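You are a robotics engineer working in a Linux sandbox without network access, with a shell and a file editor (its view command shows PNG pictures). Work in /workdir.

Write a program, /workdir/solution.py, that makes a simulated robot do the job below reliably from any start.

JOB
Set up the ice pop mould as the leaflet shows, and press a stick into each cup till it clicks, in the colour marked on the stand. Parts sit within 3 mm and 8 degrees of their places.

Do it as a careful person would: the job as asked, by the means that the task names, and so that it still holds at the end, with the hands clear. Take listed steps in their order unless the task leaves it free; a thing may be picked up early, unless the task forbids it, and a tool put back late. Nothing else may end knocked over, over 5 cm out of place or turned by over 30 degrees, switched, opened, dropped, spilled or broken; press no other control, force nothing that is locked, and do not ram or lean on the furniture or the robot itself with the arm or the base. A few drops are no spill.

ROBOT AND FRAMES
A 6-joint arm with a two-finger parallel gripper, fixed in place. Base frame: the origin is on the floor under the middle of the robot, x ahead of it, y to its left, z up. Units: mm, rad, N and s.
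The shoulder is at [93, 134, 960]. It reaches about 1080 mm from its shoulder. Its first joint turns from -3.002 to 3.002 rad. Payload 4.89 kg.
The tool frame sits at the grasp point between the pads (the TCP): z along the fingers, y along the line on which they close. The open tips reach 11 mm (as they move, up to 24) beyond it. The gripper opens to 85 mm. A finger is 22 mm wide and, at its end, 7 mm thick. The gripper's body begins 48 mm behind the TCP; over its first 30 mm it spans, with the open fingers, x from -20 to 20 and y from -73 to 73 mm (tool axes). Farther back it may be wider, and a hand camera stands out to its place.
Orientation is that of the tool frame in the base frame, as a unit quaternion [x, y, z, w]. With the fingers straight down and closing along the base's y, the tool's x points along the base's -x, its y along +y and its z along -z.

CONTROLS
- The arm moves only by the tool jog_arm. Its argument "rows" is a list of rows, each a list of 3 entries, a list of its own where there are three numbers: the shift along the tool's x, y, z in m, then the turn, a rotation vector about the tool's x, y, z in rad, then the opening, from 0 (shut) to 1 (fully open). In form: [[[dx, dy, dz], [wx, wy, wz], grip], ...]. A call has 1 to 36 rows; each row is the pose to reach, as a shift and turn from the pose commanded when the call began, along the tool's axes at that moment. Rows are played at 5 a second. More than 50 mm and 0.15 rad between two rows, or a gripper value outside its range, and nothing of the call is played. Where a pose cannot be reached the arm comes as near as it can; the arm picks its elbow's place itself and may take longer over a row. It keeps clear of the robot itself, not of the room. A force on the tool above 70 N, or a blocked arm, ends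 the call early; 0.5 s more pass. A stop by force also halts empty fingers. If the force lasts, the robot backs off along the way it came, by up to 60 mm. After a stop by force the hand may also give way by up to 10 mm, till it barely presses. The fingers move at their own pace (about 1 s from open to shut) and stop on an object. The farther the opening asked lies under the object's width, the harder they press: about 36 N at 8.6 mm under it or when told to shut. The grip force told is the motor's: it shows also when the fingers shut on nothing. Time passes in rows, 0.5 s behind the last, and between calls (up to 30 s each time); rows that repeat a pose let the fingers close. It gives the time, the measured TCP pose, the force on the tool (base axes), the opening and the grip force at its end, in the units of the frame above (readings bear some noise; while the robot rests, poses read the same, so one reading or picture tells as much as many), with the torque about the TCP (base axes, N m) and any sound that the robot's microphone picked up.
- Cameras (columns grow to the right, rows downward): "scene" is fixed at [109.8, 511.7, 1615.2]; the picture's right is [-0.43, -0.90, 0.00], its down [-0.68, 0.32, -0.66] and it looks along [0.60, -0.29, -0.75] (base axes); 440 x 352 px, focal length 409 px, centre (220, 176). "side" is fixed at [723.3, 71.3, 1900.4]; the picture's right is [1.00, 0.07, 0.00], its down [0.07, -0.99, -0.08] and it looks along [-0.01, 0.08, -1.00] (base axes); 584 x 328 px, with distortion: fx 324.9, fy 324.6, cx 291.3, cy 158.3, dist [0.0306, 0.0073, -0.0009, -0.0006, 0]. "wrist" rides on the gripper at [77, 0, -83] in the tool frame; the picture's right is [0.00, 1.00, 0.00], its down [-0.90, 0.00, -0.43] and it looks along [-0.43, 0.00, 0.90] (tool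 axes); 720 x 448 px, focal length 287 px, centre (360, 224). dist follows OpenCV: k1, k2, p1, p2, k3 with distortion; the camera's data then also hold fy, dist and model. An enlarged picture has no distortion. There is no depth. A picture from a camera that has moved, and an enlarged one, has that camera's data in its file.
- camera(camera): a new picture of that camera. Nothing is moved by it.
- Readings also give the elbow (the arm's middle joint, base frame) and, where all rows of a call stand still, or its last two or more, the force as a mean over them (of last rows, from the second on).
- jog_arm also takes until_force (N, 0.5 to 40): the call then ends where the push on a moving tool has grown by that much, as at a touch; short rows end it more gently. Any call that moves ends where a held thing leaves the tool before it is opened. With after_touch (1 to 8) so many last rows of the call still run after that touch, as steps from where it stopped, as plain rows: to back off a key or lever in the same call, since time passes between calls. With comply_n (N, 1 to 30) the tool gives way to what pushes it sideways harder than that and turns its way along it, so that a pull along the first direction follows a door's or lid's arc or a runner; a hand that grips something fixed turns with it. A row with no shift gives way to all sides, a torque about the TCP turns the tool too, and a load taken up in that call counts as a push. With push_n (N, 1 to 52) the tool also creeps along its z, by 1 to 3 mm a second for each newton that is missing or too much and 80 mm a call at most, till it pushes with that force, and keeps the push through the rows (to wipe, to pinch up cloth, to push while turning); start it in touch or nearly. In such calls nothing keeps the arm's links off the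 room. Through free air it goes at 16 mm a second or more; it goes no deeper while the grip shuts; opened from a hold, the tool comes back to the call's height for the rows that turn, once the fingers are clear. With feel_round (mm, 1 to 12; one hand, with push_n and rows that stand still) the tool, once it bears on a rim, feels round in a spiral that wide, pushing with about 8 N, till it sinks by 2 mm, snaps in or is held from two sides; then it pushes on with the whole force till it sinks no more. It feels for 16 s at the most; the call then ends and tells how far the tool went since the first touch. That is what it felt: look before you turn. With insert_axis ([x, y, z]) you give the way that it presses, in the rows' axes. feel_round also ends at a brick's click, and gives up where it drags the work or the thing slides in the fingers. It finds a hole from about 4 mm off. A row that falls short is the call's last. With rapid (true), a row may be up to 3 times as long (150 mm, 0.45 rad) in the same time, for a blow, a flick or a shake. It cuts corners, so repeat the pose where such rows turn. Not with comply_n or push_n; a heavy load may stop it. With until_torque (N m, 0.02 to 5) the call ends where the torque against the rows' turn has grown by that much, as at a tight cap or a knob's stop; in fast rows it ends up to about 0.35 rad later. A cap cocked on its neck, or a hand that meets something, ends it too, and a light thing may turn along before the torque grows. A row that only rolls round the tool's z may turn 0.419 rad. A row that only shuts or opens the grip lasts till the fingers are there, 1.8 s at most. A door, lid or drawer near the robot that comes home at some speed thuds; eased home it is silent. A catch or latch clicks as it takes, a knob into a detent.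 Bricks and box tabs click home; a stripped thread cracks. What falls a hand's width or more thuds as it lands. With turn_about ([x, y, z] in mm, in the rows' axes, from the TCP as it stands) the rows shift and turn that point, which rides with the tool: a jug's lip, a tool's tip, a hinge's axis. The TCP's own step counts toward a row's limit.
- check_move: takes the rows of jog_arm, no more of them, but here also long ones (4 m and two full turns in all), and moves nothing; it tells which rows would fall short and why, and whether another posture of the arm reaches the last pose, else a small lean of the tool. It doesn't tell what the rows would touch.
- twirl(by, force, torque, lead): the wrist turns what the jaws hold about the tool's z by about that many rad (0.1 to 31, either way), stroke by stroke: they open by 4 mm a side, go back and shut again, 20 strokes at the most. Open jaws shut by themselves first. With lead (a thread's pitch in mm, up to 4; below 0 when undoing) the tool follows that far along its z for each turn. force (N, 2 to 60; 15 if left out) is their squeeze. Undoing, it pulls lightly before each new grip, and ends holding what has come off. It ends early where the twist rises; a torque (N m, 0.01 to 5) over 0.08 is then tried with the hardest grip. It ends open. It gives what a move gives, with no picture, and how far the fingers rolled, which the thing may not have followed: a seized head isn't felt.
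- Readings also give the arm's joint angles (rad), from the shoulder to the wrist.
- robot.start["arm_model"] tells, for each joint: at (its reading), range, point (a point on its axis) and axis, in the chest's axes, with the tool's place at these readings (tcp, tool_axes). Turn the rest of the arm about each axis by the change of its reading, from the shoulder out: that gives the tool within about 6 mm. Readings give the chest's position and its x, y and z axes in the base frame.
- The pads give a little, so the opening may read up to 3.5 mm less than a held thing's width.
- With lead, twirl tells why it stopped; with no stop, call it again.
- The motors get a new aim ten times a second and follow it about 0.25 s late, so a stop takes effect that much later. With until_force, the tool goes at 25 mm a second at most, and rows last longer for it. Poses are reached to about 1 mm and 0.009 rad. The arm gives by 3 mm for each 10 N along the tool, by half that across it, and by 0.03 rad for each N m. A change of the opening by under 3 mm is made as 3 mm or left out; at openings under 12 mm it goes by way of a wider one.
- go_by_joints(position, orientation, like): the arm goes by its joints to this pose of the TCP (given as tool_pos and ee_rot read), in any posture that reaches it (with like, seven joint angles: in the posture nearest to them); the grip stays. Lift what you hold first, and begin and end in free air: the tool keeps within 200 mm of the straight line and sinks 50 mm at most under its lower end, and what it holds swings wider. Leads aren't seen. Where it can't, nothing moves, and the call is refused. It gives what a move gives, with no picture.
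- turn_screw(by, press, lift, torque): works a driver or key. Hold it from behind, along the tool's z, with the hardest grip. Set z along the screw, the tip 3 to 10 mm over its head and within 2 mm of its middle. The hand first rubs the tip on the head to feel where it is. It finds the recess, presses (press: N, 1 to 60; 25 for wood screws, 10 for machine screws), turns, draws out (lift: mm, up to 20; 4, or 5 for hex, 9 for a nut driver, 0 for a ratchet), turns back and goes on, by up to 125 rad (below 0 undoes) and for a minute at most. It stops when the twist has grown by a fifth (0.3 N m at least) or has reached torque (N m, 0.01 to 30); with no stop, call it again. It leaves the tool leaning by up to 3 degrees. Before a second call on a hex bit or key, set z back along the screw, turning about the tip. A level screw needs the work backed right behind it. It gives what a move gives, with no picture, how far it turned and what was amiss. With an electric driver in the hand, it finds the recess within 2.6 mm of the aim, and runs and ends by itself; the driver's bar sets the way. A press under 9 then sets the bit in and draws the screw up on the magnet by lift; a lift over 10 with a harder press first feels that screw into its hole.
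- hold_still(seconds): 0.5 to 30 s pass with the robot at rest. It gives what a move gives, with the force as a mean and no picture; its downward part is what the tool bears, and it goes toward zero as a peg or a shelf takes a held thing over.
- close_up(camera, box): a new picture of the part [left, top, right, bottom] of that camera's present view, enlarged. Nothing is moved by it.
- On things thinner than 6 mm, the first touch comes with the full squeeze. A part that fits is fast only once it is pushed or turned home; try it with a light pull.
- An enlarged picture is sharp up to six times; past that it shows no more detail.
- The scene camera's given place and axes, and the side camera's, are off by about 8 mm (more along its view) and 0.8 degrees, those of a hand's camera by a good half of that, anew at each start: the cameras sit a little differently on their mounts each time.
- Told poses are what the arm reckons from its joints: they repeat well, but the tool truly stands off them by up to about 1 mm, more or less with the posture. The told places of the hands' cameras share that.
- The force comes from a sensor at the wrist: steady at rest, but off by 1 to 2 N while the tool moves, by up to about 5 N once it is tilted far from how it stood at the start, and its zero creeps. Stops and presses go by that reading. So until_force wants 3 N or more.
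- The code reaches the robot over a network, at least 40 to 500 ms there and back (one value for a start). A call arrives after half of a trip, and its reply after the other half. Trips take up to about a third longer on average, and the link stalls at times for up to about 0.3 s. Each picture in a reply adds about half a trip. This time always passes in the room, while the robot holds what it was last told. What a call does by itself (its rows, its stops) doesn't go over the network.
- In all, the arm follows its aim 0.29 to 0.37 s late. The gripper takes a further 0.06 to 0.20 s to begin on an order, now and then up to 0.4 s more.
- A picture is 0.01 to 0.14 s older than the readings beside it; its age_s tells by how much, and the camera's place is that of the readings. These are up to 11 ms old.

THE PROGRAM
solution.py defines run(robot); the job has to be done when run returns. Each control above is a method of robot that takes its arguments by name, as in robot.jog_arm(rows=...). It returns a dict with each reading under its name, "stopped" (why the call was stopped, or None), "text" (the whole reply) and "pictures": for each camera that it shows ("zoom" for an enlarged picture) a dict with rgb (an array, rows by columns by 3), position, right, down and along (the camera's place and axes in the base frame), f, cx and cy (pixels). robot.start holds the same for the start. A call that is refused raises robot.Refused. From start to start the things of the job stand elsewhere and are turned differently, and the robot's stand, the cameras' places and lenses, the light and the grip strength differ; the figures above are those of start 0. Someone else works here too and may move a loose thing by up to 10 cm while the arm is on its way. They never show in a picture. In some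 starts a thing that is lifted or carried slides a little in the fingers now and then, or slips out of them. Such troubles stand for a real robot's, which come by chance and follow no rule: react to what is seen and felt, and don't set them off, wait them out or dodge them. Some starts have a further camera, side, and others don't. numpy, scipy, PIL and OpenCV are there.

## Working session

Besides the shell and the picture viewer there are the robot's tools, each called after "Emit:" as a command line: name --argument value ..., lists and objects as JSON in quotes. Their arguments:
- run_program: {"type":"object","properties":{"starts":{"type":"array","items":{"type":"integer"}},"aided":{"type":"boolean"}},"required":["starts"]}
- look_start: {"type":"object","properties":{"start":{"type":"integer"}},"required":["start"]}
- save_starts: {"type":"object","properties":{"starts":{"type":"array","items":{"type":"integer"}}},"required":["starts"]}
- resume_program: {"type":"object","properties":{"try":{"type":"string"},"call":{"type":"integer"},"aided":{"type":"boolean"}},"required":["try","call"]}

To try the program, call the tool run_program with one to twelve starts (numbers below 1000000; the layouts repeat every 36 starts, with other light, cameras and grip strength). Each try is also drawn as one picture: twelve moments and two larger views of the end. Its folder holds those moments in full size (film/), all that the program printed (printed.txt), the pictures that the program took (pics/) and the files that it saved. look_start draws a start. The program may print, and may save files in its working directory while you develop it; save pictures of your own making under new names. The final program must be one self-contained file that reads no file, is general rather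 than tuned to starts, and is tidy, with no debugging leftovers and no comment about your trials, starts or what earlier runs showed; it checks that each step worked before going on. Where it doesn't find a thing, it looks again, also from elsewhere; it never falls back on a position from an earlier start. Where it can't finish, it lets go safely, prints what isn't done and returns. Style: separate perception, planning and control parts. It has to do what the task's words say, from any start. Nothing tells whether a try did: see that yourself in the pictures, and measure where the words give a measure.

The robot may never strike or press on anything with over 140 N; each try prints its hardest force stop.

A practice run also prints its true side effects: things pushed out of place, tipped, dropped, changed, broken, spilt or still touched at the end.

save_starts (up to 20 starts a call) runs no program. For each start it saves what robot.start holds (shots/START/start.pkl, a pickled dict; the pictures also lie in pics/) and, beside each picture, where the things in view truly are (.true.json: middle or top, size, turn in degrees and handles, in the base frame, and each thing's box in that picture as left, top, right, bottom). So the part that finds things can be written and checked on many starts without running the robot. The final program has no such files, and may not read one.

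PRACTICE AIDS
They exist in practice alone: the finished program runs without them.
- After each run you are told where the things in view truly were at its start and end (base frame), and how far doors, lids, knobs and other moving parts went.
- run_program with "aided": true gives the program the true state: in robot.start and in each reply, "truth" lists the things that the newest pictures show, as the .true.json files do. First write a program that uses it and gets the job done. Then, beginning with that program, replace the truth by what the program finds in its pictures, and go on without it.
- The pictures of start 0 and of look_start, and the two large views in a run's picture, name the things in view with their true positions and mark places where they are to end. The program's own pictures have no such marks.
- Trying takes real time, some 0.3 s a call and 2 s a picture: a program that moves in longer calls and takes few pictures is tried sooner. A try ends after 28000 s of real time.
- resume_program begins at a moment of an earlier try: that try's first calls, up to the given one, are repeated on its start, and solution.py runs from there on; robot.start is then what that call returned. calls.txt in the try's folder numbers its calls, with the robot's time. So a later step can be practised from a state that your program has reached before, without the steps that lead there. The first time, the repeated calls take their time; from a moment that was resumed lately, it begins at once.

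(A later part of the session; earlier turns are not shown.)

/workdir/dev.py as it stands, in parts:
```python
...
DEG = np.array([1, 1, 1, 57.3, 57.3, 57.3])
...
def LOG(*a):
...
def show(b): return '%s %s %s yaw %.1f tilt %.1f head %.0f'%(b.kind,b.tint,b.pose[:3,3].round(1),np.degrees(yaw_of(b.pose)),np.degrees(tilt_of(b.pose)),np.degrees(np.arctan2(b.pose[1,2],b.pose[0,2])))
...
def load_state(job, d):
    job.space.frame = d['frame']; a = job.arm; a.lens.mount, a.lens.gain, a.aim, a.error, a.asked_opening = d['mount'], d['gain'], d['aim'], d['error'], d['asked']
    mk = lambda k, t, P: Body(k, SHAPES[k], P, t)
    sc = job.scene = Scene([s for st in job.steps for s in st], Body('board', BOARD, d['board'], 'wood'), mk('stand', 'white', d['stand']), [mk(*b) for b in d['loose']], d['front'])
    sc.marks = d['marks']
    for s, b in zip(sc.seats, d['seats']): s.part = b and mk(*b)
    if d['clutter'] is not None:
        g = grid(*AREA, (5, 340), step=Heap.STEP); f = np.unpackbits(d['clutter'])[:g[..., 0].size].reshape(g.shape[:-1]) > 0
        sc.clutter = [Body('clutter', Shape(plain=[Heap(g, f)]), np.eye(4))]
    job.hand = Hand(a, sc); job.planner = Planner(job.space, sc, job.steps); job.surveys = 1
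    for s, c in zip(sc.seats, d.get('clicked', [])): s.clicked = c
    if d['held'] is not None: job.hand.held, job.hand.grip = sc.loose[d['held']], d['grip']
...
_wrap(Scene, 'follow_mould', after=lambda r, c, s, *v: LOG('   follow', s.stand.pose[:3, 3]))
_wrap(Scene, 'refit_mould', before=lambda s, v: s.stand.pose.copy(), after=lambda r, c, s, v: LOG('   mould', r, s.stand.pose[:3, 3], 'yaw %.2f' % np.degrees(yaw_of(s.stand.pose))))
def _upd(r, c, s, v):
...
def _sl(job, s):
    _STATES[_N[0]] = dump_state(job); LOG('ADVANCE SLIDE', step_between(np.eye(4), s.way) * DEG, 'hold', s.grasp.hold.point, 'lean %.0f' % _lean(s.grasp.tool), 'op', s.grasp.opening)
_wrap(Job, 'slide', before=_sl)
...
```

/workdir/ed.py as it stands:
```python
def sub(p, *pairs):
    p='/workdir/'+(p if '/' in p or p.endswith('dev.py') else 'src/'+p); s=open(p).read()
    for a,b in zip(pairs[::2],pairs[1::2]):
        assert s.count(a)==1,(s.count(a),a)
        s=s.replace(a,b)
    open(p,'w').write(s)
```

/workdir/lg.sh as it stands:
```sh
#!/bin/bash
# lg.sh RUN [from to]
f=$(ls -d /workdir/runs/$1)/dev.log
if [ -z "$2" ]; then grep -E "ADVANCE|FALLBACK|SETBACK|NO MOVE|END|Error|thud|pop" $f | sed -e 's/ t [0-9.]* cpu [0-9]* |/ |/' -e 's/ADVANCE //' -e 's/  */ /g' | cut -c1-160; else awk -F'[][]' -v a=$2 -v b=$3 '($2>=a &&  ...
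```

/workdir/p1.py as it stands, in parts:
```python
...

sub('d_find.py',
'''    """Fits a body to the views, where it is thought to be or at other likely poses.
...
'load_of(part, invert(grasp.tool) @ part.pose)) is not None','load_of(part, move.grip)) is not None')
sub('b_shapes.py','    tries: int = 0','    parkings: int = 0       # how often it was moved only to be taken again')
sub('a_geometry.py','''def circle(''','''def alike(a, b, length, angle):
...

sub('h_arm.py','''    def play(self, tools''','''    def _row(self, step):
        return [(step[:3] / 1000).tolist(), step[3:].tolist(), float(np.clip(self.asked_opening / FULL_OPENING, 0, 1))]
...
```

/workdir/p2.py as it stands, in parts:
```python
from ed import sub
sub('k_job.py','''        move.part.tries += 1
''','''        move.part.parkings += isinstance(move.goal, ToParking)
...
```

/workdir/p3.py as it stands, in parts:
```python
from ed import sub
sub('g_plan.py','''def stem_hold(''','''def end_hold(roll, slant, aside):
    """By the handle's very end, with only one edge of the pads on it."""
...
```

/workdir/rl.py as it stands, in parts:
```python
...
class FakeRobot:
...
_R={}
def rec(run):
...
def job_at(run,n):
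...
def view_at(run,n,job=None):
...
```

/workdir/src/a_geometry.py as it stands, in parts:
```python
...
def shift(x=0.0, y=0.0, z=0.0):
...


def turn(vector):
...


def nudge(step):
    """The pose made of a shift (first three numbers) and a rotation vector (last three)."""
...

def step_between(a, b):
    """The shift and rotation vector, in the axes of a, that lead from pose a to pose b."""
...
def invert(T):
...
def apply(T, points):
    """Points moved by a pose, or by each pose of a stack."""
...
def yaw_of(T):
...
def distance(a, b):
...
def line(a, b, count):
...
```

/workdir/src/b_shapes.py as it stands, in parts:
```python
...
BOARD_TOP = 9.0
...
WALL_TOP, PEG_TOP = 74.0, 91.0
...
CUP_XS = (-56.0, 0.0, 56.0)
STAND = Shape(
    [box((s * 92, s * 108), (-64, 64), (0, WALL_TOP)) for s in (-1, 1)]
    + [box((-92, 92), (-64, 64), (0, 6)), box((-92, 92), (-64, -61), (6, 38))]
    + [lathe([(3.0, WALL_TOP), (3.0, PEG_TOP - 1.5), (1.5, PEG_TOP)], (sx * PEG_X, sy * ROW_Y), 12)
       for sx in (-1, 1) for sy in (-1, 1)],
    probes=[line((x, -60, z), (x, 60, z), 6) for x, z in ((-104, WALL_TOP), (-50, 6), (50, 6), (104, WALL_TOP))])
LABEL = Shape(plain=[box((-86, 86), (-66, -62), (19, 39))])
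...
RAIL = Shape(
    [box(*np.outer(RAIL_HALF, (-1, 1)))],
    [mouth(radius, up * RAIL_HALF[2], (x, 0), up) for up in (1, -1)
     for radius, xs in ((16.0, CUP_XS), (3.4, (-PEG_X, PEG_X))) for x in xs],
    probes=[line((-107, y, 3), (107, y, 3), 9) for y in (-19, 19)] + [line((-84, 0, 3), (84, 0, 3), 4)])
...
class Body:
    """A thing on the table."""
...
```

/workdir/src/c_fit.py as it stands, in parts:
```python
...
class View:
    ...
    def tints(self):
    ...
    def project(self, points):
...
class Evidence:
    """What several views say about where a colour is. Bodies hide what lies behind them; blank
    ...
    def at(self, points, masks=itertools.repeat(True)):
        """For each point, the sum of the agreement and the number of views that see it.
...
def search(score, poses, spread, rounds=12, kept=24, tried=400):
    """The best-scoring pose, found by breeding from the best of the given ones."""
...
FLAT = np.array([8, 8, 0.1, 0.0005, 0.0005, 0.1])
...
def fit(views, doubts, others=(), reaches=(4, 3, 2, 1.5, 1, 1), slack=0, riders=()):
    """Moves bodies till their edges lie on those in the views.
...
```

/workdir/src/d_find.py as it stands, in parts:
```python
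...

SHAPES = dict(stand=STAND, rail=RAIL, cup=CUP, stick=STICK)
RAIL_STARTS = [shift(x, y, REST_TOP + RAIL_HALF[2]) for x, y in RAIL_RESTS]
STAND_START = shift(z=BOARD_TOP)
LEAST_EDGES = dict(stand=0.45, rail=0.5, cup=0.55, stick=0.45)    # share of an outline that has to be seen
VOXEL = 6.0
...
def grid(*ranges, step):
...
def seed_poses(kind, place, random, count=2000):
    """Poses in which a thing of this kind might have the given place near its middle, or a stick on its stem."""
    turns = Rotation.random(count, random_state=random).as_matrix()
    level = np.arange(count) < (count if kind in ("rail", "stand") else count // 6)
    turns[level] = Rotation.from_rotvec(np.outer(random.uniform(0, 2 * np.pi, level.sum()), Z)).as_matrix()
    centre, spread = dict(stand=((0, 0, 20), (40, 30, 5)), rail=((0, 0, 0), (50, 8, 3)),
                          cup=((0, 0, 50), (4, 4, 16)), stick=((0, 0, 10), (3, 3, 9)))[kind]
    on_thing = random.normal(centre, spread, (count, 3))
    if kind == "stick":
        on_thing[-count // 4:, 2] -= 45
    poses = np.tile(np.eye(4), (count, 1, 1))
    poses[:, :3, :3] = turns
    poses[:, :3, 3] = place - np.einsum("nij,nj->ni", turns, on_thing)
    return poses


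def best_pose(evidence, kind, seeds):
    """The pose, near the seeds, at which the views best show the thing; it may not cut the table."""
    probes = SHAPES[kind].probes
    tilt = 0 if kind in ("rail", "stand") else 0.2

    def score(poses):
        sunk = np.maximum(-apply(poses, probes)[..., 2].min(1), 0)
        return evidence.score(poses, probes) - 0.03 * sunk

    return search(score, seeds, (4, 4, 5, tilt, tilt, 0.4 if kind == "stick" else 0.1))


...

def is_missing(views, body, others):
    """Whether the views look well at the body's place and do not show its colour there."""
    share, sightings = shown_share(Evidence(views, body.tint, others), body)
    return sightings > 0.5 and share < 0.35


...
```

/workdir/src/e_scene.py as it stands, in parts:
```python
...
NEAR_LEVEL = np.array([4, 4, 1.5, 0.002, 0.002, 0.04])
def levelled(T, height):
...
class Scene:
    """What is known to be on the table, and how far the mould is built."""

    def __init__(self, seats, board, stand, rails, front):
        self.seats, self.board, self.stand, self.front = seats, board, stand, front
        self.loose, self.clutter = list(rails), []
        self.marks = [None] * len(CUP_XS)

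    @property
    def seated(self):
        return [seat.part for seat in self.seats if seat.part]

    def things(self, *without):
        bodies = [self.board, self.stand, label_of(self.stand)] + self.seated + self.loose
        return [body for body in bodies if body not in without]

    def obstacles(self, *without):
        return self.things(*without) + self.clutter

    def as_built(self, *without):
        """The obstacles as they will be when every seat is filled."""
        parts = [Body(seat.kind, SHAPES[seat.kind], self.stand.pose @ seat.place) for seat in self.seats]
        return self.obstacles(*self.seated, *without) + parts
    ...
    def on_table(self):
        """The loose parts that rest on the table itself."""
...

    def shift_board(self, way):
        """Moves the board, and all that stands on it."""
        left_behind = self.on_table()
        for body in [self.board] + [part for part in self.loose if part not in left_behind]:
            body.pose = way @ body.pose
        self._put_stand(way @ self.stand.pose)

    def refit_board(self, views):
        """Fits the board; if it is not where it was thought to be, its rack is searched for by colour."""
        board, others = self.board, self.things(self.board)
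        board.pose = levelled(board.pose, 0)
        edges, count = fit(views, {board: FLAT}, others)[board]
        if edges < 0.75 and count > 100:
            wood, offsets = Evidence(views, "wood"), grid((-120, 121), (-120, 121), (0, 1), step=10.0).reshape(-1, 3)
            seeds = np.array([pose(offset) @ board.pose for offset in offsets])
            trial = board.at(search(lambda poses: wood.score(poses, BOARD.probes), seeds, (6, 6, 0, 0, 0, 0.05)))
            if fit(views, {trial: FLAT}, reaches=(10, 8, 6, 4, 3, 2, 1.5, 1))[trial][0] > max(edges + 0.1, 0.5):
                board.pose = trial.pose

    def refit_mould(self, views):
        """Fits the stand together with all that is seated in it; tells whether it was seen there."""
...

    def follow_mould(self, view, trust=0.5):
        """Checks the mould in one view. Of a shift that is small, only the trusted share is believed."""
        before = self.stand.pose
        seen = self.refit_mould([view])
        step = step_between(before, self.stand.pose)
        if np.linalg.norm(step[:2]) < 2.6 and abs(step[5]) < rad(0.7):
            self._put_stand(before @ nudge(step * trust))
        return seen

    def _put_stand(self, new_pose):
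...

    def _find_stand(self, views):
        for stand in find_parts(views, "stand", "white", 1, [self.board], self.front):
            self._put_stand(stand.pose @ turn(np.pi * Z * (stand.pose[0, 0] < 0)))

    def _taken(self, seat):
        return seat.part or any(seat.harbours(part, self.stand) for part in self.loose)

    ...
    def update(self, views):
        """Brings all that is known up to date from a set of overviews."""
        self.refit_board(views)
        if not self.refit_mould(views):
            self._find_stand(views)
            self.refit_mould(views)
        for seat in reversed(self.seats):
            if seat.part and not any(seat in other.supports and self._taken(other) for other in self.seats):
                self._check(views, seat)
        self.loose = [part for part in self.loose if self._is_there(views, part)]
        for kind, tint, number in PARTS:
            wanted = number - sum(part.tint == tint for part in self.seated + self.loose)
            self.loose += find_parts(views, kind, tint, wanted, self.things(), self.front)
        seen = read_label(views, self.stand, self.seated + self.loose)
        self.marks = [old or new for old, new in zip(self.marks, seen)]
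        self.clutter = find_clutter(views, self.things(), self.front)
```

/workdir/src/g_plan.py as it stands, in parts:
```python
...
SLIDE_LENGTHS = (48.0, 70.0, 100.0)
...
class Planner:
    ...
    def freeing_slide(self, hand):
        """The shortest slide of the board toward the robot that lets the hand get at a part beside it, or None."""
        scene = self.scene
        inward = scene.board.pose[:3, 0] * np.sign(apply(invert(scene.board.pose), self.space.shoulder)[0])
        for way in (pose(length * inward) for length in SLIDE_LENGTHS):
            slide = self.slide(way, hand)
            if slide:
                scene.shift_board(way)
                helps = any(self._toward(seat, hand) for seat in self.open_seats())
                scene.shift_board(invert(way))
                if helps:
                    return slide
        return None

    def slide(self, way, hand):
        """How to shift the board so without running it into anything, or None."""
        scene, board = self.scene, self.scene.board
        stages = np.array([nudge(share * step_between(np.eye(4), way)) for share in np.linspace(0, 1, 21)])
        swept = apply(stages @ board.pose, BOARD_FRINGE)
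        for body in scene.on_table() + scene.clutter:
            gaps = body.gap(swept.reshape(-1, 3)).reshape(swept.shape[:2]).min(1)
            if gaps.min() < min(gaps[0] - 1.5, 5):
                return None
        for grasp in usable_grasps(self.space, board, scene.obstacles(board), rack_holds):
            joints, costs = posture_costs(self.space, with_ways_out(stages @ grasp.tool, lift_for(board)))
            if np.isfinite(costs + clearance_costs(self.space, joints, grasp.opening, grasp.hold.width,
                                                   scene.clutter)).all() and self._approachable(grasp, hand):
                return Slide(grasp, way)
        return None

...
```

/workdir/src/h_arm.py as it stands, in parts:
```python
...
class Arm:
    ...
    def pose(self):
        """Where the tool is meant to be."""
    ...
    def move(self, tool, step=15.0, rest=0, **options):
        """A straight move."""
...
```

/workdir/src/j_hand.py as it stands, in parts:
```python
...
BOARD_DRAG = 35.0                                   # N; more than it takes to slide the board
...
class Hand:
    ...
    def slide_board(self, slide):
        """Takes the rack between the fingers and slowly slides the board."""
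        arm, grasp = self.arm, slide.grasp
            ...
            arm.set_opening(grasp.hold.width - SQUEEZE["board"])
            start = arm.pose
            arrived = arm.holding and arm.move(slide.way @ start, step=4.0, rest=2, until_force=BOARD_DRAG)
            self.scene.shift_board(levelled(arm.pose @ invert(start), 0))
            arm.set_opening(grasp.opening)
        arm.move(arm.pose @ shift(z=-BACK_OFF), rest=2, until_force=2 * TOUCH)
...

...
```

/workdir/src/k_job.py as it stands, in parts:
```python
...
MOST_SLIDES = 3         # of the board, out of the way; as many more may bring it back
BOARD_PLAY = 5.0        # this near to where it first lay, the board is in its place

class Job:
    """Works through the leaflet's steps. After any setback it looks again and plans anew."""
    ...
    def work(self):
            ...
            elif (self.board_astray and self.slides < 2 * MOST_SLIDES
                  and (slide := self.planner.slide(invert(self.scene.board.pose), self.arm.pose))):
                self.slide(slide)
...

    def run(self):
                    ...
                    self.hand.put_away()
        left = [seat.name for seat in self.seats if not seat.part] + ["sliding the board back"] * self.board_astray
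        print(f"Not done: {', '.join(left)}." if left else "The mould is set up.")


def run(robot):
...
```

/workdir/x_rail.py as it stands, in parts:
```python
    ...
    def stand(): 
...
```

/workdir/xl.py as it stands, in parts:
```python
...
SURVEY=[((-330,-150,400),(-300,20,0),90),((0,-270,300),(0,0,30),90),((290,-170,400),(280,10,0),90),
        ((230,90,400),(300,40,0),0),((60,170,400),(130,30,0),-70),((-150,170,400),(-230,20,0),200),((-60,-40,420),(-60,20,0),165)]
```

```bash
cd /workdir && ./lg.sh 028_start45 | head -30; ./lg.sh 028_start45 409 500 | grep -v "follow\|hover" | head -70
```

```text
[409] front right stick | stick green [ 56.2 -31.2 104.9] yaw 76.3 tilt 2.0 head 57 -> ToSeat in place cost 0.4+0.8 w 12/26 slant 0 lean 2/0
[421] NO MOVE
[443] NO MOVE
[443] SLIDE [-48. -0. -0. 0. 0. 0.] hold (190, 25.5, 71.0) lean 10 op 54
[472] front left stick | stick red [352.8 7.3 20.4] yaw -166.7 tilt 105.2 head 16 -> ToParking stem cost 4.1+3.1 w 7/24 slant 120 lean 31/13
[488] front left stick | stick red [-322.3 223.1 17.4] yaw 154.3 tilt 106.6 head -30 -> ToSeat cost 3.4+2.4 w 12/40 slant 60 lean 47/60
[511] front left stick | stick red [-95.3 -32.4 108.6] yaw -0.7 tilt 0.1 head 151 -> ToSeat in place cost 0.3+0.5 w 12/26 slant 0 lean 0/0
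[543] SLIDE [41.9 0.9 -0. 0. 0. -0.2] hold (190, 25.5, 71.0) lean 10 op 54
[574] SLIDE [ 7.5 -2.8 -0.1 0. 0. -0.2] hold (190, 25.5, 71.0) lean 10 op 54
[602] SLIDE [ 5.4 -2.9 -0. -0. -0. -0.2] hold (190, 25.5, 71.0) lean 10 op 54
[633] SLIDE [ 5.2 -2.9 0. -0. -0. -0.2] hold (190, 25.5, 71.0) lean 10 op 54
[661] front rail | stick yellow [ -4.6 -28.1 106. ] yaw 0.1 tilt 0.7 head -64 -> ToParking cost 1.2+7.3 w 12/26 slant 37 lean 37/69
[669] SETBACK the stick is not seen in the fingers
[671] SETBACK the stick cannot be put down as it is held
[672] jog 27 {} t 2081.9 [-13.5 -27.3 215.9] F [ 1.3 0.1 -0.5] op 12.1 ff 30.4 heard: pop
[697] front rail | stick green [ 50.4 -27.3 105. ] yaw 1.0 tilt 1.0 head -68 -> ToParking cost 1.9+6.1 w 17/30 slant 45 lean 45/62
[705] SETBACK the stick is not seen in the fingers
[707] SETBACK the stick is not seen in the fingers
[735] back rail | rail blue [ -4.9 -28.5 87.1] yaw 179.9 tilt 5.9 head -88 -> ToParking cost 2.4+0.7 w 44/58 slant 4 lean 10/0
[743] SETBACK the rail is not seen in the fingers
[745] SETBACK the rail is not seen in the fingers
[771] back rail | rail blue [ -4.6 -28.8 87.6] yaw -179.7 tilt 6.3 head -86 -> ToParking cost 2.1+0.7 w 44/58 slant 0 lean 6/0
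[779] SETBACK the rail is not seen in the fingers
[781] SETBACK the rail is not seen in the fingers
[808] back rail | stick yellow [ -8.1 -25.8 92.8] yaw 179.0 tilt 47.3 head -45 -> ToParking cost 2.9+5.4 w 21/40 slant 53 lean 5/55
[816] SETBACK the stick is not seen in the fingers
 if len(_REC) > MAXCALLS or _SB[0] > MAXSETBACKS: raise KeyboardInterrupt('development limit')
[817] END cpu 423
[409] ADVANCE front right stick cpu 13 | stick green [ 56.2 -31.2 104.9] yaw 76.3 tilt 2.0 head 57 -> ToSeat in place cost 0.4+0.8 w 12/26 slant 0 lean 2/0
[410] jog 3 {} [ 39.9 -91.9 189.7] F [-0.5 -0.5 0.1] op 26.1 ff 0.0 
[412] confirm True stick green [ 55.9 -30.2 105.6] yaw 78.4 tilt 3.1 head 54 moved [0.8 0.6 0.7 0.5 1. 2. ] edges 0.89/88 share 0.99/0.71
[414] jog 6 { 5.0} [ 57.4 -28.4 143.9] F [ 0.1 -0.1 1.2] op 26.1 ff 0.0 
[415] jog 3 {} [ 57.4 -28.4 144. ] F [-0. 0.3 1.2] op 12.1 ff 30.9 
[417] jog 8 { 13.3} [ 54.9 -30.8 142.4] F [-1.9 -1.1 11.7] op 12.1 ff 30.6 heard: snap
[419] jog 3 {} [ 55.1 -30.7 141.6] F [ 0.2 -0.1 0.3] op 20.7 ff 0.2 
[420] jog 8 { 10.0} [ 54.6 -31.5 191.4] F [0.1 0.6 0.1] op 20.7 ff 0.0 
[421] confirm True stick green [ 54.9 -30.9 103.5] yaw -2.6 tilt 0.9 head -9 moved [-1.2 0.4 0.1 0.2 0.9 -2.9] edges 0.90/88 share 0.99/0.67
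[421] SEATED front right stick
[421] mould True [-0.7 0.4 9. ] yaw 0.25
[421] NO MOVE
[443] mould True [-0.4 0.5 9.6] yaw 0.15
[443] SURVEY 10 views; marks ['red', 'yellow', 'green'] seated 13 loose 1 board [-0.1 0.1] yaw 0.0
[443] NO MOVE
[443] ADVANCE SLIDE [-48. -0. -0. 0. 0. 0.] hold (190, 25.5, 71.0) lean 10 op 54
[444] jog 3 {} [105.8 -13. 318.1] F [ 1. 0. -0.6] op 53.8 ff 0.1 
[446] jog 6 { 5.0} [188. 26.2 79. ] F [0.5 0.1 0.3] op 53.8 ff 0.1 
[447] jog 3 {} [187.9 25.7 79. ] F [ 0.1 -0.6 0.8] op 40.2 ff 31.2 
[448] jog 17 { 35.0} [145.2 25.2 79.2] F [15.1 1.2 0.7] op 40.2 ff 30.7 
[449] jog 3 {} [145.2 25.2 79.3] F [0.1 0.2 0.5] op 53.8 ff 0.1 
[450] jog 8 { 10.0} [131.4 26.6 127.8] F [ 0.2 -0.1 -0.2] op 53.8 ff 0.0 
[469] jog 2 {} [ 342.3 -109.7 331.9] F [ 0.7 0.1 -0.6] op 53.8 ff 0.1 
[472] mould False [-48.4 0.5 9.6] yaw 0.15
[472] mould False [-48.4 0.5 9.6] yaw 0.15
[472] confirm False stick green [ 7.7 -31.3 105.6] yaw 0.2 tilt 0.0 head 24 moved [0. 0. 0. 0. 0. 0.] edges 0.44/501 share 0.85/3.71
[472] confirm False stick yellow [-48.3 -31.5 105.6] yaw 0.2 tilt 0.0 head 24 moved [0. 0. 0. 0. 0. 0.] edges 0.35/388 share 0.76/3.17
[472] confirm False stick green [ 7.6 32.7 105.6] yaw 0.2 tilt 0.0 head 24 moved [0. 0. 0. 0. 0. 0.] edges 0.42/536 share 0.85/4.36
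[472] confirm False stick yellow [-48.4 32.5 105.6] yaw 0.2 tilt 0.0 head 24 moved [0. 0. 0. 0. 0. 0.] edges 0.31/476 share 0.66/3.45
[472] confirm False stick red [-104.4 32.4 105.6] yaw 0.2 tilt 0.0 head 24 moved [0. 0. 0. 0. 0. 0.] edges 0.28/476 share 0.65/3.48
[472] confirm False cup white [-104.3 -31.6 23.6] yaw 0.2 tilt 0.0 head 24 moved [0. 0. 0. 0. 0. 0.] edges 0.39/498 share 0.65/2.38
[472] SURVEY 9 views; marks ['red', 'yellow', 'green'] seated 13 loose 1 board [-42.2 -1. ] yaw 0.1
[472] ADVANCE front left stick cpu 67 | stick red [352.8 7.3 20.4] yaw -166.7 tilt 105.2 head 16 -> ToParking stem cost 4.1+3.1 w 7/24 slant 120 lean 31/13
[473] jog 3 {} [-323.4 148.4 350.1] F [ 0.5 -0.5 0. ] op 24.2 ff 0.1 
[475] confirm True stick red [353.7 8.2 18.9] yaw -170.8 tilt 106.4 head 17 moved [ 1.1 0.6 1.5 -0.6 1.2 1.2] edges 0.95/157 share 0.99/1.00
[477] jog 6 { 5.0} [328.8 -7.1 42.2] F [-0.6 -0. 0.7] op 24.2 ff 0.0 
[478] jog 3 {} [328.7 -7.1 42.1] F [-0.5 0.1 0.7] op 3.1 ff 25.9 
[479] jog 7 { 10.0} [328.6 -6.9 81.8] F [-0. 0.4 0.5] op 3.1 ff 25.6 
[480] confirm True stick red [353.5 9.2 58.4] yaw 127.7 tilt 103.4 head 16 moved [ 0.9 -0. 0.5 0.1 -3.5 0.2] edges 0.90/99 share 0.99/0.79
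[482] confirm True stick red [-324.3 223.8 59. ] yaw 150.6 tilt 106.5 head -30 moved [ 0.5 -0. 0.1 -0.1 -0.7 0.1] edges 0.93/103 share 0.99/0.79
[484] jog 11 { 5.0} [-344.8 235.7 46.9] F [0.9 0.1 1.1] op 3.1 ff 25.2 
[485] jog 3 {} [-344.8 235.7 46.9] F [ 0.6 -0.1 0.4] op 12.1 ff 0.1 
[486] jog 8 { 10.0} [-352.1 240.3 95.8] F [ 0.4 -0.3 0. ] op 12.1 ff 0.0 
[487] confirm True stick red [-322.3 223.1 17.4] yaw 154.3 tilt 106.6 head -30 moved [ 0.6 -0. 0.7 -0.5 -0.4 -1.2] edges 0.94/153 share 0.98/1.00
[488] ADVANCE front left stick cpu 70 | stick red [-322.3 223.1 17.4] yaw 154.3 tilt 106.6 head -30 -> ToSeat cost 3.4+2.4 w 12/40 slant 60 lean 47/60
[489] jog 3 {} [-353.4 240.7 189.3] F [ 0.9 -0.6 -0.8] op 40.2 ff 0.2 
[491] confirm True stick red [-323.4 223.4 18.1] yaw 150.2 tilt 107.1 head -29 moved [-0.3 -0.2 -1.2 -0.1 0.5 1.2] edges 0.96/147 share 0.99/1.00
[493] jog 6 { 5.0} [-293. 206.2 26.8] F [-1.8 -0.4 1.8] op 40.2 ff 0.1 
[494] jog 3 {} [-292.1 207.1 27. ] F [-1.8 -0.6 2.2] op 12.1 ff 30.4 
[495] jog 7 { 10.0} [-292.3 207. 66.4] F [-1.6 0.1 1.2] op 12.1 ff 30.6 
[496] confirm True stick red [-323.2 223.9 57.6] yaw 151.1 tilt 107.9 head -29 moved [ 0.3 -0.1 -0.3 -0.4 0.7 -0.1] edges 0.95/112 share 0.99/0.78
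[498] confirm True stick red [-106.4 -31.8 177. ] yaw -0.0 tilt 0.3 head -91 moved [-0.3 -0. 0.2 0.3 -0.3 -0.2] edges 0.89/110 share 0.99/0.77
[498] mould True [-45.1 -0.4 8.8] yaw -0.16
[500] confirm True stick red [-102.7 -31.5 175.8] yaw 0.2 tilt 0.3 head -85 moved [ 0.1 0. -0. 0.1 0. 0.3] edges 0.90/133 share 0.99/0.78
[500] mould True [-40.4 -0.4 8.5] yaw 0.31
```

```bash
cd /workdir && grep -l "mould False" runs/0[12]*/dev.log; grep -n '"stand"\|stand=' src/*.py; cat > /tmp/e.py <<'EOF'
import sys; sys.path.insert(0,'/workdir')
from ed import sub
s=open('/workdir/src/e_scene.py').read()
a=s.index('    def refit_board('); b=s.index('    def follow_mould(')
s=s[:a]+'''    def refit_mould(self, views, method=fit_group):
        """Fits the stand together with all that is seated in it; tells whether it was seen there."""
        before, members = self.stand.pose, [self.stand] + self.seated
        self._put_stand(levelled(before, BOARD_TOP))
        seen = method(views, members, self.things(*members), NEAR_LEVEL) > 0.45
        if not seen:
            self._put_stand(before)
        return seen

'''+s[b:]
a=s.index('    def _find_stand('); b=s.index('    def _taken(')
s=s[:a]+s[b:]
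open('/workdir/src/e_scene.py','w').write(s)
sub('e_scene.py','''        """Brings all that is known up to date from a set of overviews."""
        self.refit_board(views)
        if not self.refit_mould(views):
            self._find_stand(views)
            self.refit_mould(views)
        for seat in reversed(self.seats):
''','''        """Brings all that is known up to date from a set of overviews. Seats are judged only if the mould is seen."""
        self.board.pose = levelled(self.board.pose, 0)
        relocate(views, [self.board], [], FLAT)
        self.mould_seen = self.refit_mould(views, relocate)
        for seat in reversed(self.seats * self.mould_seen):
''','''        self.marks = [None] * len(CUP_XS)
''','''        self.marks = [None] * len(CUP_XS)
        self.mould_seen = True          # in the latest overviews
''','''    def shift_board(self, way):
        """Moves the board, and all that stands on it."""
        left_behind = self.on_table()
        for body in [self.board] + [part for part in self.loose if part not in left_behind]:
            body.pose = way @ body.pose
        self._put_stand(way @ self.stand.pose)
''','''    def shift_board(self, way):
        """Moves the board, and all that stands on it, by a vector."""
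        left_behind = self.on_table()
        for body in [self.board] + [part for part in self.loose if part not in left_behind]:
            body.pose = pose(way) @ body.pose
        self._put_stand(pose(way) @ self.stand.pose)
''')
sub('d_find.py','''def is_missing(''','''def fit_group(views, bodies, others, doubt, **options):
    """Fits bodies that move as one with the first; returns the share of their edges that is seen."""
    quality = fit(views, {bodies[0]: doubt}, others, riders=bodies[1:], **options).values()
    return sum(share * count for share, count in quality) / max(sum(count for _, count in quality), 30)


def relocate(views, bodies, others, doubt):
    """As fit_group; but if the bodies fit badly, the level ground round them is searched for their colours."""
    share = fit_group(views, bodies, others, doubt)
    if share > 0.72:
        return share
    lead = bodies[0].pose
    offsets = [invert(lead) @ body.pose for body in bodies]
    clues = [(Evidence(views, body.tint), apply(at, body.shape.probes[::2])) for body, at in zip(bodies, offsets)]
    seeds = [lead @ shift(x, y) @ turn(yaw * Z) for yaw in (-0.4, -0.2, 0, 0.2, 0.4)
             for x, y in grid((-108, 109), (-108, 109), step=12.0).reshape(-1, 2)]
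    found = search(lambda poses: sum(evidence.score(poses, probes) for evidence, probes in clues),
                   np.array(seeds), (6, 6, 0, 0, 0, 0.06), rounds=8)
    trials = [body.at(found @ at) for body, at in zip(bodies, offsets)]
    trial_share = fit_group(views, trials, others, FLAT, reaches=(10, 9, 8, 6, 4, 3, 2, 1.5, 1))
    if trial_share < share + 0.08:
        return share
    for body, trial in zip(bodies, trials):
        body.pose = trial.pose
    return trial_share


def is_missing(''',
'SHAPES = dict(stand=STAND, rail=RAIL','SHAPES = dict(rail=RAIL',
'LEAST_EDGES = dict(stand=0.45, rail=0.5, cup=0.55, stick=0.45)    #','LEAST_EDGES = dict(rail=0.5, cup=0.55, stick=0.45)      #',
'(count if kind in ("rail", "stand") else count // 6)','(count if kind == "rail" else count // 6)',
'''dict(stand=((0, 0, 20), (40, 30, 5)), rail=((0, 0, 0), (50, 8, 3)),
                          cup=((0, 0, 50), (4, 4, 16)), stick=((0, 0, 10), (3, 3, 9)))[kind]''','''dict(rail=((0, 0, 0), (50, 8, 3)), cup=((0, 0, 50), (4, 4, 16)),
                          stick=((0, 0, 10), (3, 3, 9)))[kind]''',
'tilt = 0 if kind in ("rail", "stand") else 0.2','tilt = 0 if kind == "rail" else 0.2')
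sub('g_plan.py','''        for way in (pose(length * inward) for length in SLIDE_LENGTHS):''','''        for way in np.outer(SLIDE_LENGTHS, inward):''',
'scene.shift_board(invert(way))','scene.shift_board(-way)',
'''        """How to shift the board so without running it into anything, or None."""''','''        """How to shift the board by a vector without running it into anything, or None."""''',
'''np.array([nudge(share * step_between(np.eye(4), way)) for share in np.linspace(0, 1, 21)])''','''np.array([pose(place) for place in line(np.zeros(3), way, 21)])''')
sub('h_arm.py','''    @property
    def opening(self):''','''    @property
    def place(self):
        """Where the tool is read to be; under a load it stands off its aim."""
        return apply(invert(self.space.frame), self.reply["tool_pos"])

    @property
    def opening(self):''')
sub('j_hand.py','''        """Takes the rack between the fingers and slowly slides the board."""''','''        """Takes the rack between the fingers and slowly slides the board. A second, short pull
        makes up for what the arm gives under the drag."""''',
'''            start = arm.pose
            arrived = arm.holding and arm.move(slide.way @ start, step=4.0, rest=2, until_force=BOARD_DRAG)
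            self.scene.shift_board(levelled(arm.pose @ invert(start), 0))
''','''            start = arm.place
            for _ in range(2):
                lacking = pose((start + slide.way - arm.place) * (1, 1, 0))
                arrived = arrived and arm.holding and arm.move(lacking @ arm.pose, 4.0, rest=2, until_force=BOARD_DRAG)
            self.scene.shift_board((arm.place - start) * (1, 1, 0))
            arm.move(pose(arm.place - arm.pose[:3, 3]) @ arm.pose, step=4.0)
''')
sub('k_job.py','self.planner.slide(invert(self.scene.board.pose), self.arm.pose)','self.planner.slide(-self.scene.board.pose[:3, 3], self.arm.pose)','BOARD_PLAY = 5.0 ','BOARD_PLAY = 8.0 ',
'''        left = [seat.name for seat in self.seats if not seat.part] + ["sliding the board back"] * self.board_astray
''','''        left = [seat.name for seat in self.seats if not seat.part]
        left += ["sliding the board back"] * self.board_astray
        left += ["the last check of the mould"] * bool(self.scene and not self.scene.mould_seen)
''')
sub('dev.py','step_between(np.eye(4), s.way) * DEG','s.way',"mk = lambda k, t, P: Body(k, SHAPES[k], P, t)","mk = lambda k, t, P: Body(k, dict(SHAPES, stand=STAND)[k], P, t)",
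"before=lambda s, v: s.stand.pose.copy(), after=lambda r, c, s, v: LOG('   mould'","before=lambda s, v, *a: s.stand.pose.copy(), after=lambda r, c, s, v, *a: LOG('   mould'")
EOF
python3 /tmp/e.py; cat > t31.py <<'EOF'
exec(open('/workdir/rl.py').read())
import re
rng=np.random.default_rng(int(sys.argv[1]))
for run in sys.argv[2:]:
    run=os.path.basename(run); R=rec(run)
    for n in [int(m) for m in re.findall(r'\[(\d+)\] SURVEY',open('/workdir/runs/%s/dev.log'%run).read())]:
        later=[k for k in R['states'] if k>=n]
        job=job_at(run,10**6) if not later else None
        if later: job=Job(FakeRobot(R['start'])); load_state(job,R['states'][min(later)])
        else: job=Job(FakeRobot(R['start'])); load_state(job,R['final'])
        sc=job.scene; ns=[r['n'] for r in R['rec'] if r['name']=='camera' and n-20<r['n']<=n]; views=[view_at(run,k,job) for k in ns]
        true=sc.stand.pose.copy(); mem=[sc.stand]+sc.seated; out='%s n%d seated %d q %.2f board %.2f |'%(run,n,len(sc.seated),fit_group(views,mem,sc.things(*mem),NEAR_LEVEL),fit_group(views,[sc.board],[],FLAT))
        for off in ((6,0,0),(10,0,0),(0,8,0),(56,0,0),(*rng.uniform(-70,70,2),rng.uniform(-.4,.4))):
            sc._put_stand(true@shift(off[0],off[1])@turn(off[2]*Z)); t=time.time(); ok=sc.refit_mould(views,relocate); out+=' %d %.1f/%.1f'%(ok,distance(true,sc.stand.pose),np.degrees(yaw_of(invert(true)@sc.stand.pose)))
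        print(out,'%.0fs'%(time.time()-t),flush=True)
    _R.clear()
EOF
(OMP_NUM_THREADS=1 timeout 550 python3 t31.py 1 runs/027_start8[24] > /tmp/o1 2>&1 &  OMP_NUM_THREADS=1 timeout 550 python3 t31.py 2 runs/027_start7[47] runs/026_start6[12]  > /tmp/o2 2>&1; wait); cat /tmp/o1 /tmp/o2
```

```text
runs/019_start7/dev.log
runs/028_start45/dev.log
src/d_find.py:5:SHAPES = dict(stand=STAND, rail=RAIL, cup=CUP, stick=STICK)
src/d_find.py:8:LEAST_EDGES = dict(stand=0.45, rail=0.5, cup=0.55, stick=0.45)    # share of an outline that has to be seen
src/d_find.py:58:    bodies = [board, Body("stand", STAND, board_pose @ STAND_START, "white")]
src/d_find.py:105:    level = np.arange(count) < (count if kind in ("rail", "stand") else count // 6)
src/d_find.py:107:    centre, spread = dict(stand=((0, 0, 20), (40, 30, 5)), rail=((0, 0, 0), (50, 8, 3)),
src/d_find.py:121:    tilt = 0 if kind in ("rail", "stand") else 0.2
src/e_scene.py:90:        for stand in find_parts(views, "stand", "white", 1, [self.board], self.front):
src/i_survey.py:83:        stands = [body for body in bodies if body.kind == "stand"] + [Body("stand", STAND, STAND_START, "white")]
027_start82 n25 seated 0 q 0.64 board 0.74 | 0 6.0/-0.0 0 10.0/-0.0 0 8.0/-0.0 0 56.0/-0.0 0 63.1/-16.3 1s
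027_start82 n177 seated 8 q 0.73 board 0.74 | 1 0.1/0.0 1 0.1/-0.0 1 0.2/-0.0 1 0.1/0.0 1 0.3/-0.0 2s
027_start82 n389 seated 12 q 0.68 board 0.84 | 1 0.2/-0.0 1 0.2/-0.0 1 0.1/-0.0 1 0.1/-0.1 1 0.3/-0.0 3s
027_start82 n423 seated 13 q 0.66 board 0.77 | 1 0.6/0.0 1 0.3/0.0 1 0.4/0.0 1 0.4/0.0 1 0.7/0.0 2s
027_start82 n445 seated 13 q 0.67 board 0.80 | 1 0.4/0.1 1 0.4/0.1 1 0.2/0.1 1 0.3/0.1 1 0.6/0.1 2s
027_start82 n466 seated 13 q 0.67 board 0.85 | 1 0.3/0.0 1 0.3/-0.0 1 0.4/0.0 1 0.2/-0.0 1 0.6/0.1 3s
027_start84 n25 seated 0 q 0.67 board 0.80 | 0 6.0/0.0 0 10.0/0.0 0 8.0/0.0 0 56.0/0.0 0 53.2/11.5 1s
027_start84 n104 seated 3 q 0.75 board 0.76 | 1 0.2/-0.0 1 0.1/-0.0 1 0.1/0.0 1 0.1/-0.0 1 0.2/0.0 1s
027_start84 n166 seated 4 q 0.74 board 0.81 | 1 0.1/0.0 1 0.2/0.0 1 0.1/0.0 1 0.1/-0.0 1 0.1/0.0 1s
027_start84 n251 seated 8 q 0.78 board 0.80 | 1 0.0/0.0 1 0.0/-0.0 1 0.1/0.0 1 0.1/-0.0 1 0.3/-0.0 2s
027_start84 n400 seated 12 q 0.75 board 0.88 | 1 0.2/-0.0 1 0.2/-0.0 1 0.2/-0.0 1 0.1/-0.0 1 0.2/-0.0 2s
027_start84 n499 seated 14 q 0.69 board 0.90 | 1 0.2/-0.0 1 0.2/-0.0 1 0.3/0.0 1 0.3/0.0 1 0.3/-0.0 3s
027_start74 n26 seated 0 q 0.67 board 0.79 | 0 6.0/0.0 0 10.0/0.0 0 8.0/0.0 0 56.0/0.0 0 43.7/14.4 1s
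027_start74 n209 seated 8 q 0.75 board 0.71 | 1 0.2/-0.0 1 0.3/-0.0 1 0.2/-0.0 1 0.2/-0.0 1 0.2/0.0 2s
027_start74 n417 seated 14 q 0.69 board 0.82 | 1 0.5/0.1 1 0.3/0.0 1 0.2/0.0 1 0.1/0.0 1 0.4/0.0 3s
027_start77 n23 seated 0 q 0.64 board 0.83 | 0 6.0/0.0 0 10.0/0.0 0 8.0/0.0 0 56.0/0.0 0 23.7/-16.0 0s
027_start77 n172 seated 8 q 0.77 board 0.80 | 1 0.2/0.0 1 0.2/0.0 1 0.1/0.0 1 0.1/0.0 1 0.1/-0.0 2s
027_start77 n364 seated 14 q 0.72 board 0.86 | 1 0.2/0.0 1 0.2/-0.0 1 0.3/0.0 1 0.3/-0.0 1 0.8/0.0 3s
026_start61 n26 seated 0 q 0.69 board 0.78 | 0 6.0/0.0 0 10.0/0.0 0 8.0/0.0 0 56.0/0.0 0 46.3/-7.1 0s
026_start61 n139 seated 3 q 0.77 board 0.77 | 1 0.2/0.0 1 0.2/0.0 1 0.1/0.0 1 0.1/-0.0 1 0.1/0.0 1s
026_start61 n239 seated 8 q 0.79 board 0.72 | 1 0.2/0.0 1 0.2/-0.0 1 0.2/0.0 1 0.1/0.0 1 0.2/0.0 2s
026_start61 n459 seated 14 q 0.72 board 0.89 | 1 0.5/0.0 1 0.4/0.0 1 0.1/0.0 1 0.2/0.0 1 0.4/0.0 3s
026_start62 n26 seated 0 q 0.67 board 0.73 | 0 6.0/0.0 0 10.0/0.0 0 8.0/0.0 0 56.0/0.0 0 68.1/8.2 1s
026_start62 n175 seated 8 q 0.77 board 0.74 | 1 0.2/0.0 1 0.2/-0.0 1 0.0/-0.0 1 0.1/-0.0 1 0.3/-0.0 2s
026_start62 n383 seated 14 q 0.68 board 0.83 | 1 0.3/0.0 1 0.3/-0.0 1 0.4/-0.0 1 0.2/-0.0 1 0.4/-0.0 3s
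```

```bash
cd /workdir && cat > t32.py <<'EOF'
exec(open('/workdir/rl.py').read())
ims=[]
for run,n in (('027_start82',25),('027_start77',23),('026_start61',26)):
    R=rec(run); job=Job(FakeRobot(R['start'])); load_state(job,R['states'][n]); sc=job.scene
    ns=[r['n'] for r in R['rec'] if r['name']=='camera' and n-20<r['n']<=n]; views=[view_at(run,k,job) for k in ns]
    for tint in ('white','table','wood'):
        ag,c=Evidence(views,tint).at(apply(sc.stand.pose,STAND.probes)); print(run,tint,(ag/c).round(1))
    v=views[5]; c=v.project(sc.stand.pose[:3,3])[0].astype(int); sl=np.s_[max(c[1]-100,0):max(c[1]-100,0)+200,c[0]-130:c[0]+130]
    ims.append(np.hstack([v.rgb[sl][...,::-1]]+[cv2.cvtColor((v.tints[t][sl]*255).astype('u1'),cv2.COLOR_GRAY2BGR) for t in ('white','table','wood')]))
cv2.imwrite('/tmp/a.png',np.vstack(ims))
EOF
OMP_NUM_THREADS=1 python3 t32.py
```

```text
027_start82 white [1.  1.  1.  1.  1.  1.  0.7 1.  1.  1.  1.  1.  0.5 1.  1.  1.  1.  1.  1.  1.  1.  1.  1.  1. ]
027_start82 table [0. 0. 0. 0. 0. 0. 0. 0. 0. 0. 0. 0. 0. 0. 0. 0. 0. 0. 0. 0. 0. 0. 0. 0.]
027_start82 wood [0.  0.  0.  0.  0.  0.  0.1 0.  0.  0.  0.  0.  0.  0.  0.  0.  0.  0.  0.  0.  0.  0.  0.  0. ]
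027_start77 white [1.  1.  1.  1.  1.  0.8 0.4 1.  1.  1.  1.  1.  0.5 0.8 1.  0.9 0.9 0.9 1.  1.  1.  1.  1.  1. ]
027_start77 table [0.  0.  0.  0.  0.  0.  0.2 0.  0.  0.  0.  0.  0.  0.2 0.  0.1 0.1 0.1 0.  0.  0.  0.  0.  0. ]
027_start77 wood [0.  0.  0.  0.  0.  0.  0.2 0.  0.  0.  0.  0.  0.  0.  0.  0.  0.  0.  0.  0.  0.  0.  0.  0. ]
026_start61 white [1.  1.  1.  1.  1.  1.  0.3 1.  1.  1.  1.  1.  0.2 1.  1.  1.  1.  1.  1.  1.  1.  1.  1.  1. ]
026_start61 table [0.  0.  0.  0.  0.  0.  0.1 0.  0.  0.  0.  0.  0.  0.  0.  0.  0.  0.  0.  0.  0.  0.  0.  0. ]
026_start61 wood [0.  0.  0.  0.  0.  0.  0.2 0.  0.  0.  0.  0.  0.  0.  0.  0.  0.  0.  0.  0.  0.  0.  0.  0. ]Traceback (most recent call last):
  File "/workdir/t32.py", line 10, in <module>
    cv2.imwrite('/tmp/a.png',np.vstack(ims))
                             ~~~~~~~~~^^^^^
    return _nx.concatenate(arrs, 0, dtype=dtype, casting=casting)
           ~~~~~~~~~~~~~~~^^^^^^^^^^^^^^^^^^^^^^^^^^^^^^^^^^^^^^^
ValueError: all the input array dimensions except for the concatenation axis must match exactly, but along dimension 1, the array at index 0 has size 1040 and the array at index 2 has size 1016
```

```bash
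cd /workdir && cat > t32.py <<'EOF'
exec(open('/workdir/rl.py').read())
_f=fit_group
def fit_group(views,bodies,*a,**k):
    s=show(bodies[0]); q=_f(views,bodies,*a,**k); print('   ',s,'->',show(bodies[0]),round(q,2)); return q
for run,n in (('027_start82',25),('027_start77',23),('026_start61',26)):
    R=rec(run); job=Job(FakeRobot(R['start'])); load_state(job,R['states'][n]); sc=job.scene
    ns=[r['n'] for r in R['rec'] if r['name']=='camera' and n-20<r['n']<=n]; views=[view_at(run,k,job) for k in ns]
    true=sc.stand.pose.copy()
    for off in (10,40):
        sc._put_stand(shift(off)@true); print(sc.refit_mould(views,relocate))
EOF
OMP_NUM_THREADS=1 python3 t32.py
```

```text
    stand white [10.2  0.3  9. ] yaw 0 tilt 0.0 head 0 -> stand white [10.1  0.1  9.7] yaw -0 tilt 0.1 head -71 0.3
    stand white [ 2.1 22.4  9.7] yaw -0 tilt 0.1 head -71 -> stand white [ 0.2 20.6  9.5] yaw 0 tilt 0.1 head -68 0.26
False
    stand white [40.2  0.3  9. ] yaw 0 tilt 0.0 head 0 -> stand white [40.5  0.   9.6] yaw -0 tilt 0.1 head -95 0.21
    stand white [ 2.  22.   9.7] yaw -0 tilt 0.1 head -95 -> stand white [ 0.3 20.4  9.5] yaw 0 tilt 0.1 head -89 0.26
False
    stand white [10.1  0.1  9. ] yaw 0 tilt 0.0 head 0 -> stand white [ 9.4 -0.3 10.1] yaw 0 tilt 0.1 head -96 0.31
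    stand white [ 0.9 25.4 10.1] yaw -0 tilt 0.1 head -96 -> stand white [ 0.  28.5 10. ] yaw 0 tilt 0.1 head -88 0.26
False
    stand white [40.1  0.1  9. ] yaw 0 tilt 0.0 head 0 -> stand white [40.8 -0.3 10.2] yaw 0 tilt 0.0 head -74 0.21
    stand white [ 0.7 25.3 10.2] yaw -0 tilt 0.0 head -74 -> stand white [-0.  28.  10.1] yaw 0 tilt 0.1 head -70 0.26
False
    stand white [10.1  0.1  9. ] yaw 0 tilt 0.0 head 0 -> stand white [ 9.9  0.  10.6] yaw -0 tilt 0.1 head -117 0.34
    stand white [ 1.2 19.9 10.6] yaw 3 tilt 0.1 head -117 -> stand white [-0.1 16.8 10.5] yaw 2 tilt 0.1 head -114 0.24
False
    stand white [40.1  0.1  9. ] yaw 0 tilt 0.0 head 0 -> stand white [39.9  0.1 10.5] yaw -0 tilt 0.0 head -133 0.24
    stand white [ 1.3 23.6 10.5] yaw 0 tilt 0.0 head -133 -> stand white [-0.2 22.  10.4] yaw 0 tilt 0.0 head -115 0.26
False
```

```bash
cd /workdir && python3 - <<'EOF'
from ed import sub
sub('d_find.py','apply(at, body.shape.probes[::2])) for body','apply(at, body.shape.probes)) for body')
sub('b_shapes.py','''    probes=[line((x, -60, z), (x, 60, z), 6) for x, z in ((-104, WALL_TOP), (-50, 6), (50, 6), (104, WALL_TOP))])''',
'''    probes=[line((x, -61, WALL_TOP), (x, 61, WALL_TOP), 6) for x in (-105, -95, 95, 105)]
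    + [line((-80, y, 6), (80, y, 6), 4) for y in (0, 61)])''')
EOF
OMP_NUM_THREADS=1 python3 t32.py; sed -i 's/for n in \[int(m) for m in re.findall(\(.*\))\]:/for n in [int(m) for m in re.findall(\1)][:int(os.environ.get("K",9))]:/' t31.py; (K=1 OMP_NUM_THREADS=1 timeout 550 python3 t31.py 1 runs/027_start* > /tmp/o1 2>&1 &  K=1 OMP_NUM_THREADS=1 timeout 550 python3 t31.py 2 runs/026_start*  > /tmp/o2 2>&1; wait); cat /tmp/o1 /tmp/o2
```

```text
    stand white [10.2  0.3  9. ] yaw 0 tilt 0.0 head 0 -> stand white [10.1  0.1  9.7] yaw -0 tilt 0.1 head -71 0.3
    stand white [-0.4 -1.5  9.7] yaw -0 tilt 0.1 head -71 -> stand white [0.2 0.2 9.5] yaw 0 tilt 0.1 head -68 0.64
True
    stand white [40.2  0.3  9. ] yaw 0 tilt 0.0 head 0 -> stand white [40.5  0.   9.6] yaw -0 tilt 0.1 head -95 0.21
    stand white [-0.7 -1.9  9.6] yaw -1 tilt 0.1 head -95 -> stand white [0.3 0.1 9.4] yaw 0 tilt 0.1 head -87 0.63
True
    stand white [10.1  0.1  9. ] yaw 0 tilt 0.0 head 0 -> stand white [ 9.4 -0.3 10.1] yaw 0 tilt 0.1 head -96 0.31
    stand white [ 0.8 -0.6 10.1] yaw 0 tilt 0.1 head -96 -> stand white [-0.  -0.1  9.9] yaw 0 tilt 0.1 head -83 0.64
True
    stand white [40.1  0.1  9. ] yaw 0 tilt 0.0 head 0 -> stand white [40.8 -0.3 10.2] yaw 0 tilt 0.0 head -74 0.21
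    stand white [ 0.8 -0.8 10.2] yaw 1 tilt 0.0 head -74 -> stand white [-0.  -0.1 10. ] yaw 0 tilt 0.0 head -62 0.63
True
    stand white [10.1  0.1  9. ] yaw 0 tilt 0.0 head 0 -> stand white [ 9.9  0.  10.6] yaw -0 tilt 0.1 head -117 0.34
    stand white [-0.3 -0.4 10.6] yaw 0 tilt 0.1 head -117 -> stand white [-0.2  0.2 10.3] yaw 0 tilt 0.1 head -107 0.69
True
    stand white [40.1  0.1  9. ] yaw 0 tilt 0.0 head 0 -> stand white [39.9  0.1 10.5] yaw -0 tilt 0.0 head -133 0.24
    stand white [-0.3 -0.3 10.5] yaw 0 tilt 0.0 head -133 -> stand white [-0.2  0.2 10.3] yaw 0 tilt 0.0 head -111 0.68
True
027_start104 n25 seated 0 q 0.68 board 0.80 | 1 0.7/0.0 1 1.1/0.0 1 0.1/0.0 1 1.1/0.0 1 0.1/-0.0 1s
027_start74 n26 seated 0 q 0.67 board 0.79 | 1 0.7/0.0 1 1.1/0.0 1 0.3/-0.0 1 1.0/0.0 1 0.6/-0.0 0s
027_start77 n23 seated 0 q 0.64 board 0.83 | 1 1.0/0.0 1 1.1/0.0 1 0.3/-0.0 1 1.1/0.0 1 0.6/-0.0 1s
027_start78 n26 seated 0 q 0.67 board 0.76 | 1 1.0/0.0 1 0.6/0.0 1 0.2/-0.0 1 1.1/0.0 1 0.4/-0.0 1s
027_start79 n26 seated 0 q 0.68 board 0.79 | 1 1.0/0.0 1 1.3/0.0 1 0.1/-0.0 1 1.3/0.0 1 0.2/-0.0 1s
027_start80 n26 seated 0 q 0.66 board 0.78 | 1 0.9/0.0 1 1.5/0.0 1 0.2/0.0 1 1.3/0.0 1 0.4/-0.0 1s
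027_start82 n25 seated 0 q 0.64 board 0.74 | 1 0.6/0.0 1 0.7/0.0 1 0.3/-0.0 1 0.6/0.0 1 0.2/-0.0 1s
027_start83 n25 seated 0 q 0.68 board 0.82 | 1 0.9/-0.0 1 1.1/-0.0 1 0.1/-0.0 1 1.2/-0.0 1 0.1/-0.0 1s
027_start84 n25 seated 0 q 0.67 board 0.80 | 1 1.3/0.0 1 1.3/0.0 1 0.2/-0.0 1 1.3/-0.0 1 0.3/-0.0 1s
027_start85 n23 seated 0 q 0.69 board 0.83 | 1 1.3/0.0 1 1.4/0.0 1 0.1/-0.0 1 1.4/-0.0 1 0.6/-0.0 1s
027_start86 n25 seated 0 q 0.68 board 0.78 | 1 0.9/0.0 1 1.4/0.0 1 0.2/-0.0 1 1.3/-0.0 1 0.2/-0.0 1s
027_start87 n23 seated 0 q 0.63 board 0.70 | 1 0.6/0.0 1 0.7/0.0 1 0.3/-0.0 1 0.8/0.1 1 0.7/0.0 1s
026_start40 n23 seated 0 q 0.62 board 0.74 | 1 1.1/-0.0 1 1.3/-0.0 1 0.2/-0.0 1 1.2/-0.0 1 0.2/-0.1 1s
026_start61 n26 seated 0 q 0.69 board 0.78 | 1 1.2/0.0 1 1.6/0.0 1 0.3/-0.0 1 1.6/-0.0 1 0.1/-0.0 0s
026_start62 n26 seated 0 q 0.67 board 0.73 | 1 0.9/0.0 1 0.3/0.0 1 0.2/-0.0 1 1.2/0.0 1 0.2/-0.0 0s
026_start63 n25 seated 0 q 0.67 board 0.82 | 1 0.7/0.0 1 0.9/0.0 1 0.1/0.0 1 1.0/0.0 1 0.1/0.0 1s
026_start64 n25 seated 0 q 0.68 board 0.80 | 1 1.2/0.0 1 1.2/0.0 1 0.1/-0.0 1 1.2/0.0 1 0.7/-0.0 1s
026_start65 n23 seated 0 q 0.63 board 0.75 | 1 0.5/0.0 1 0.8/0.0 1 0.2/-0.0 1 0.9/0.1 1 0.7/0.0 1s
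026_start66 n23 seated 0 q 0.67 board 0.77 | 1 0.7/0.0 1 1.0/0.0 1 0.5/-0.0 1 1.1/0.0 1 0.2/0.0 1s
026_start67 n27 seated 0 q 0.66 board 0.81 | 1 1.3/0.0 1 1.4/0.0 1 0.1/0.0 1 1.4/0.0 1 0.1/-0.0 1s
026_start68 n25 seated 0 q 0.69 board 0.83 | 1 1.2/-0.0 1 1.1/-0.0 1 0.3/-0.0 1 1.0/-0.0 1 0.7/-0.0 1s
026_start69 n26 seated 0 q 0.66 board 0.81 | 1 0.9/-0.0 1 0.4/-0.0 1 0.2/-0.0 1 1.1/-0.0 1 0.9/-0.0 1s
026_start70 n26 seated 0 q 0.67 board 0.70 | 1 1.0/0.0 1 1.3/0.1 1 0.4/0.0 1 1.4/0.0 1 0.3/0.0 1s
026_start71 n26 seated 0 q 0.64 board 0.75 | 1 1.1/-0.0 1 0.9/-0.0 1 0.5/-0.1 1 1.4/-0.0 1 0.6/-0.0 1s
```

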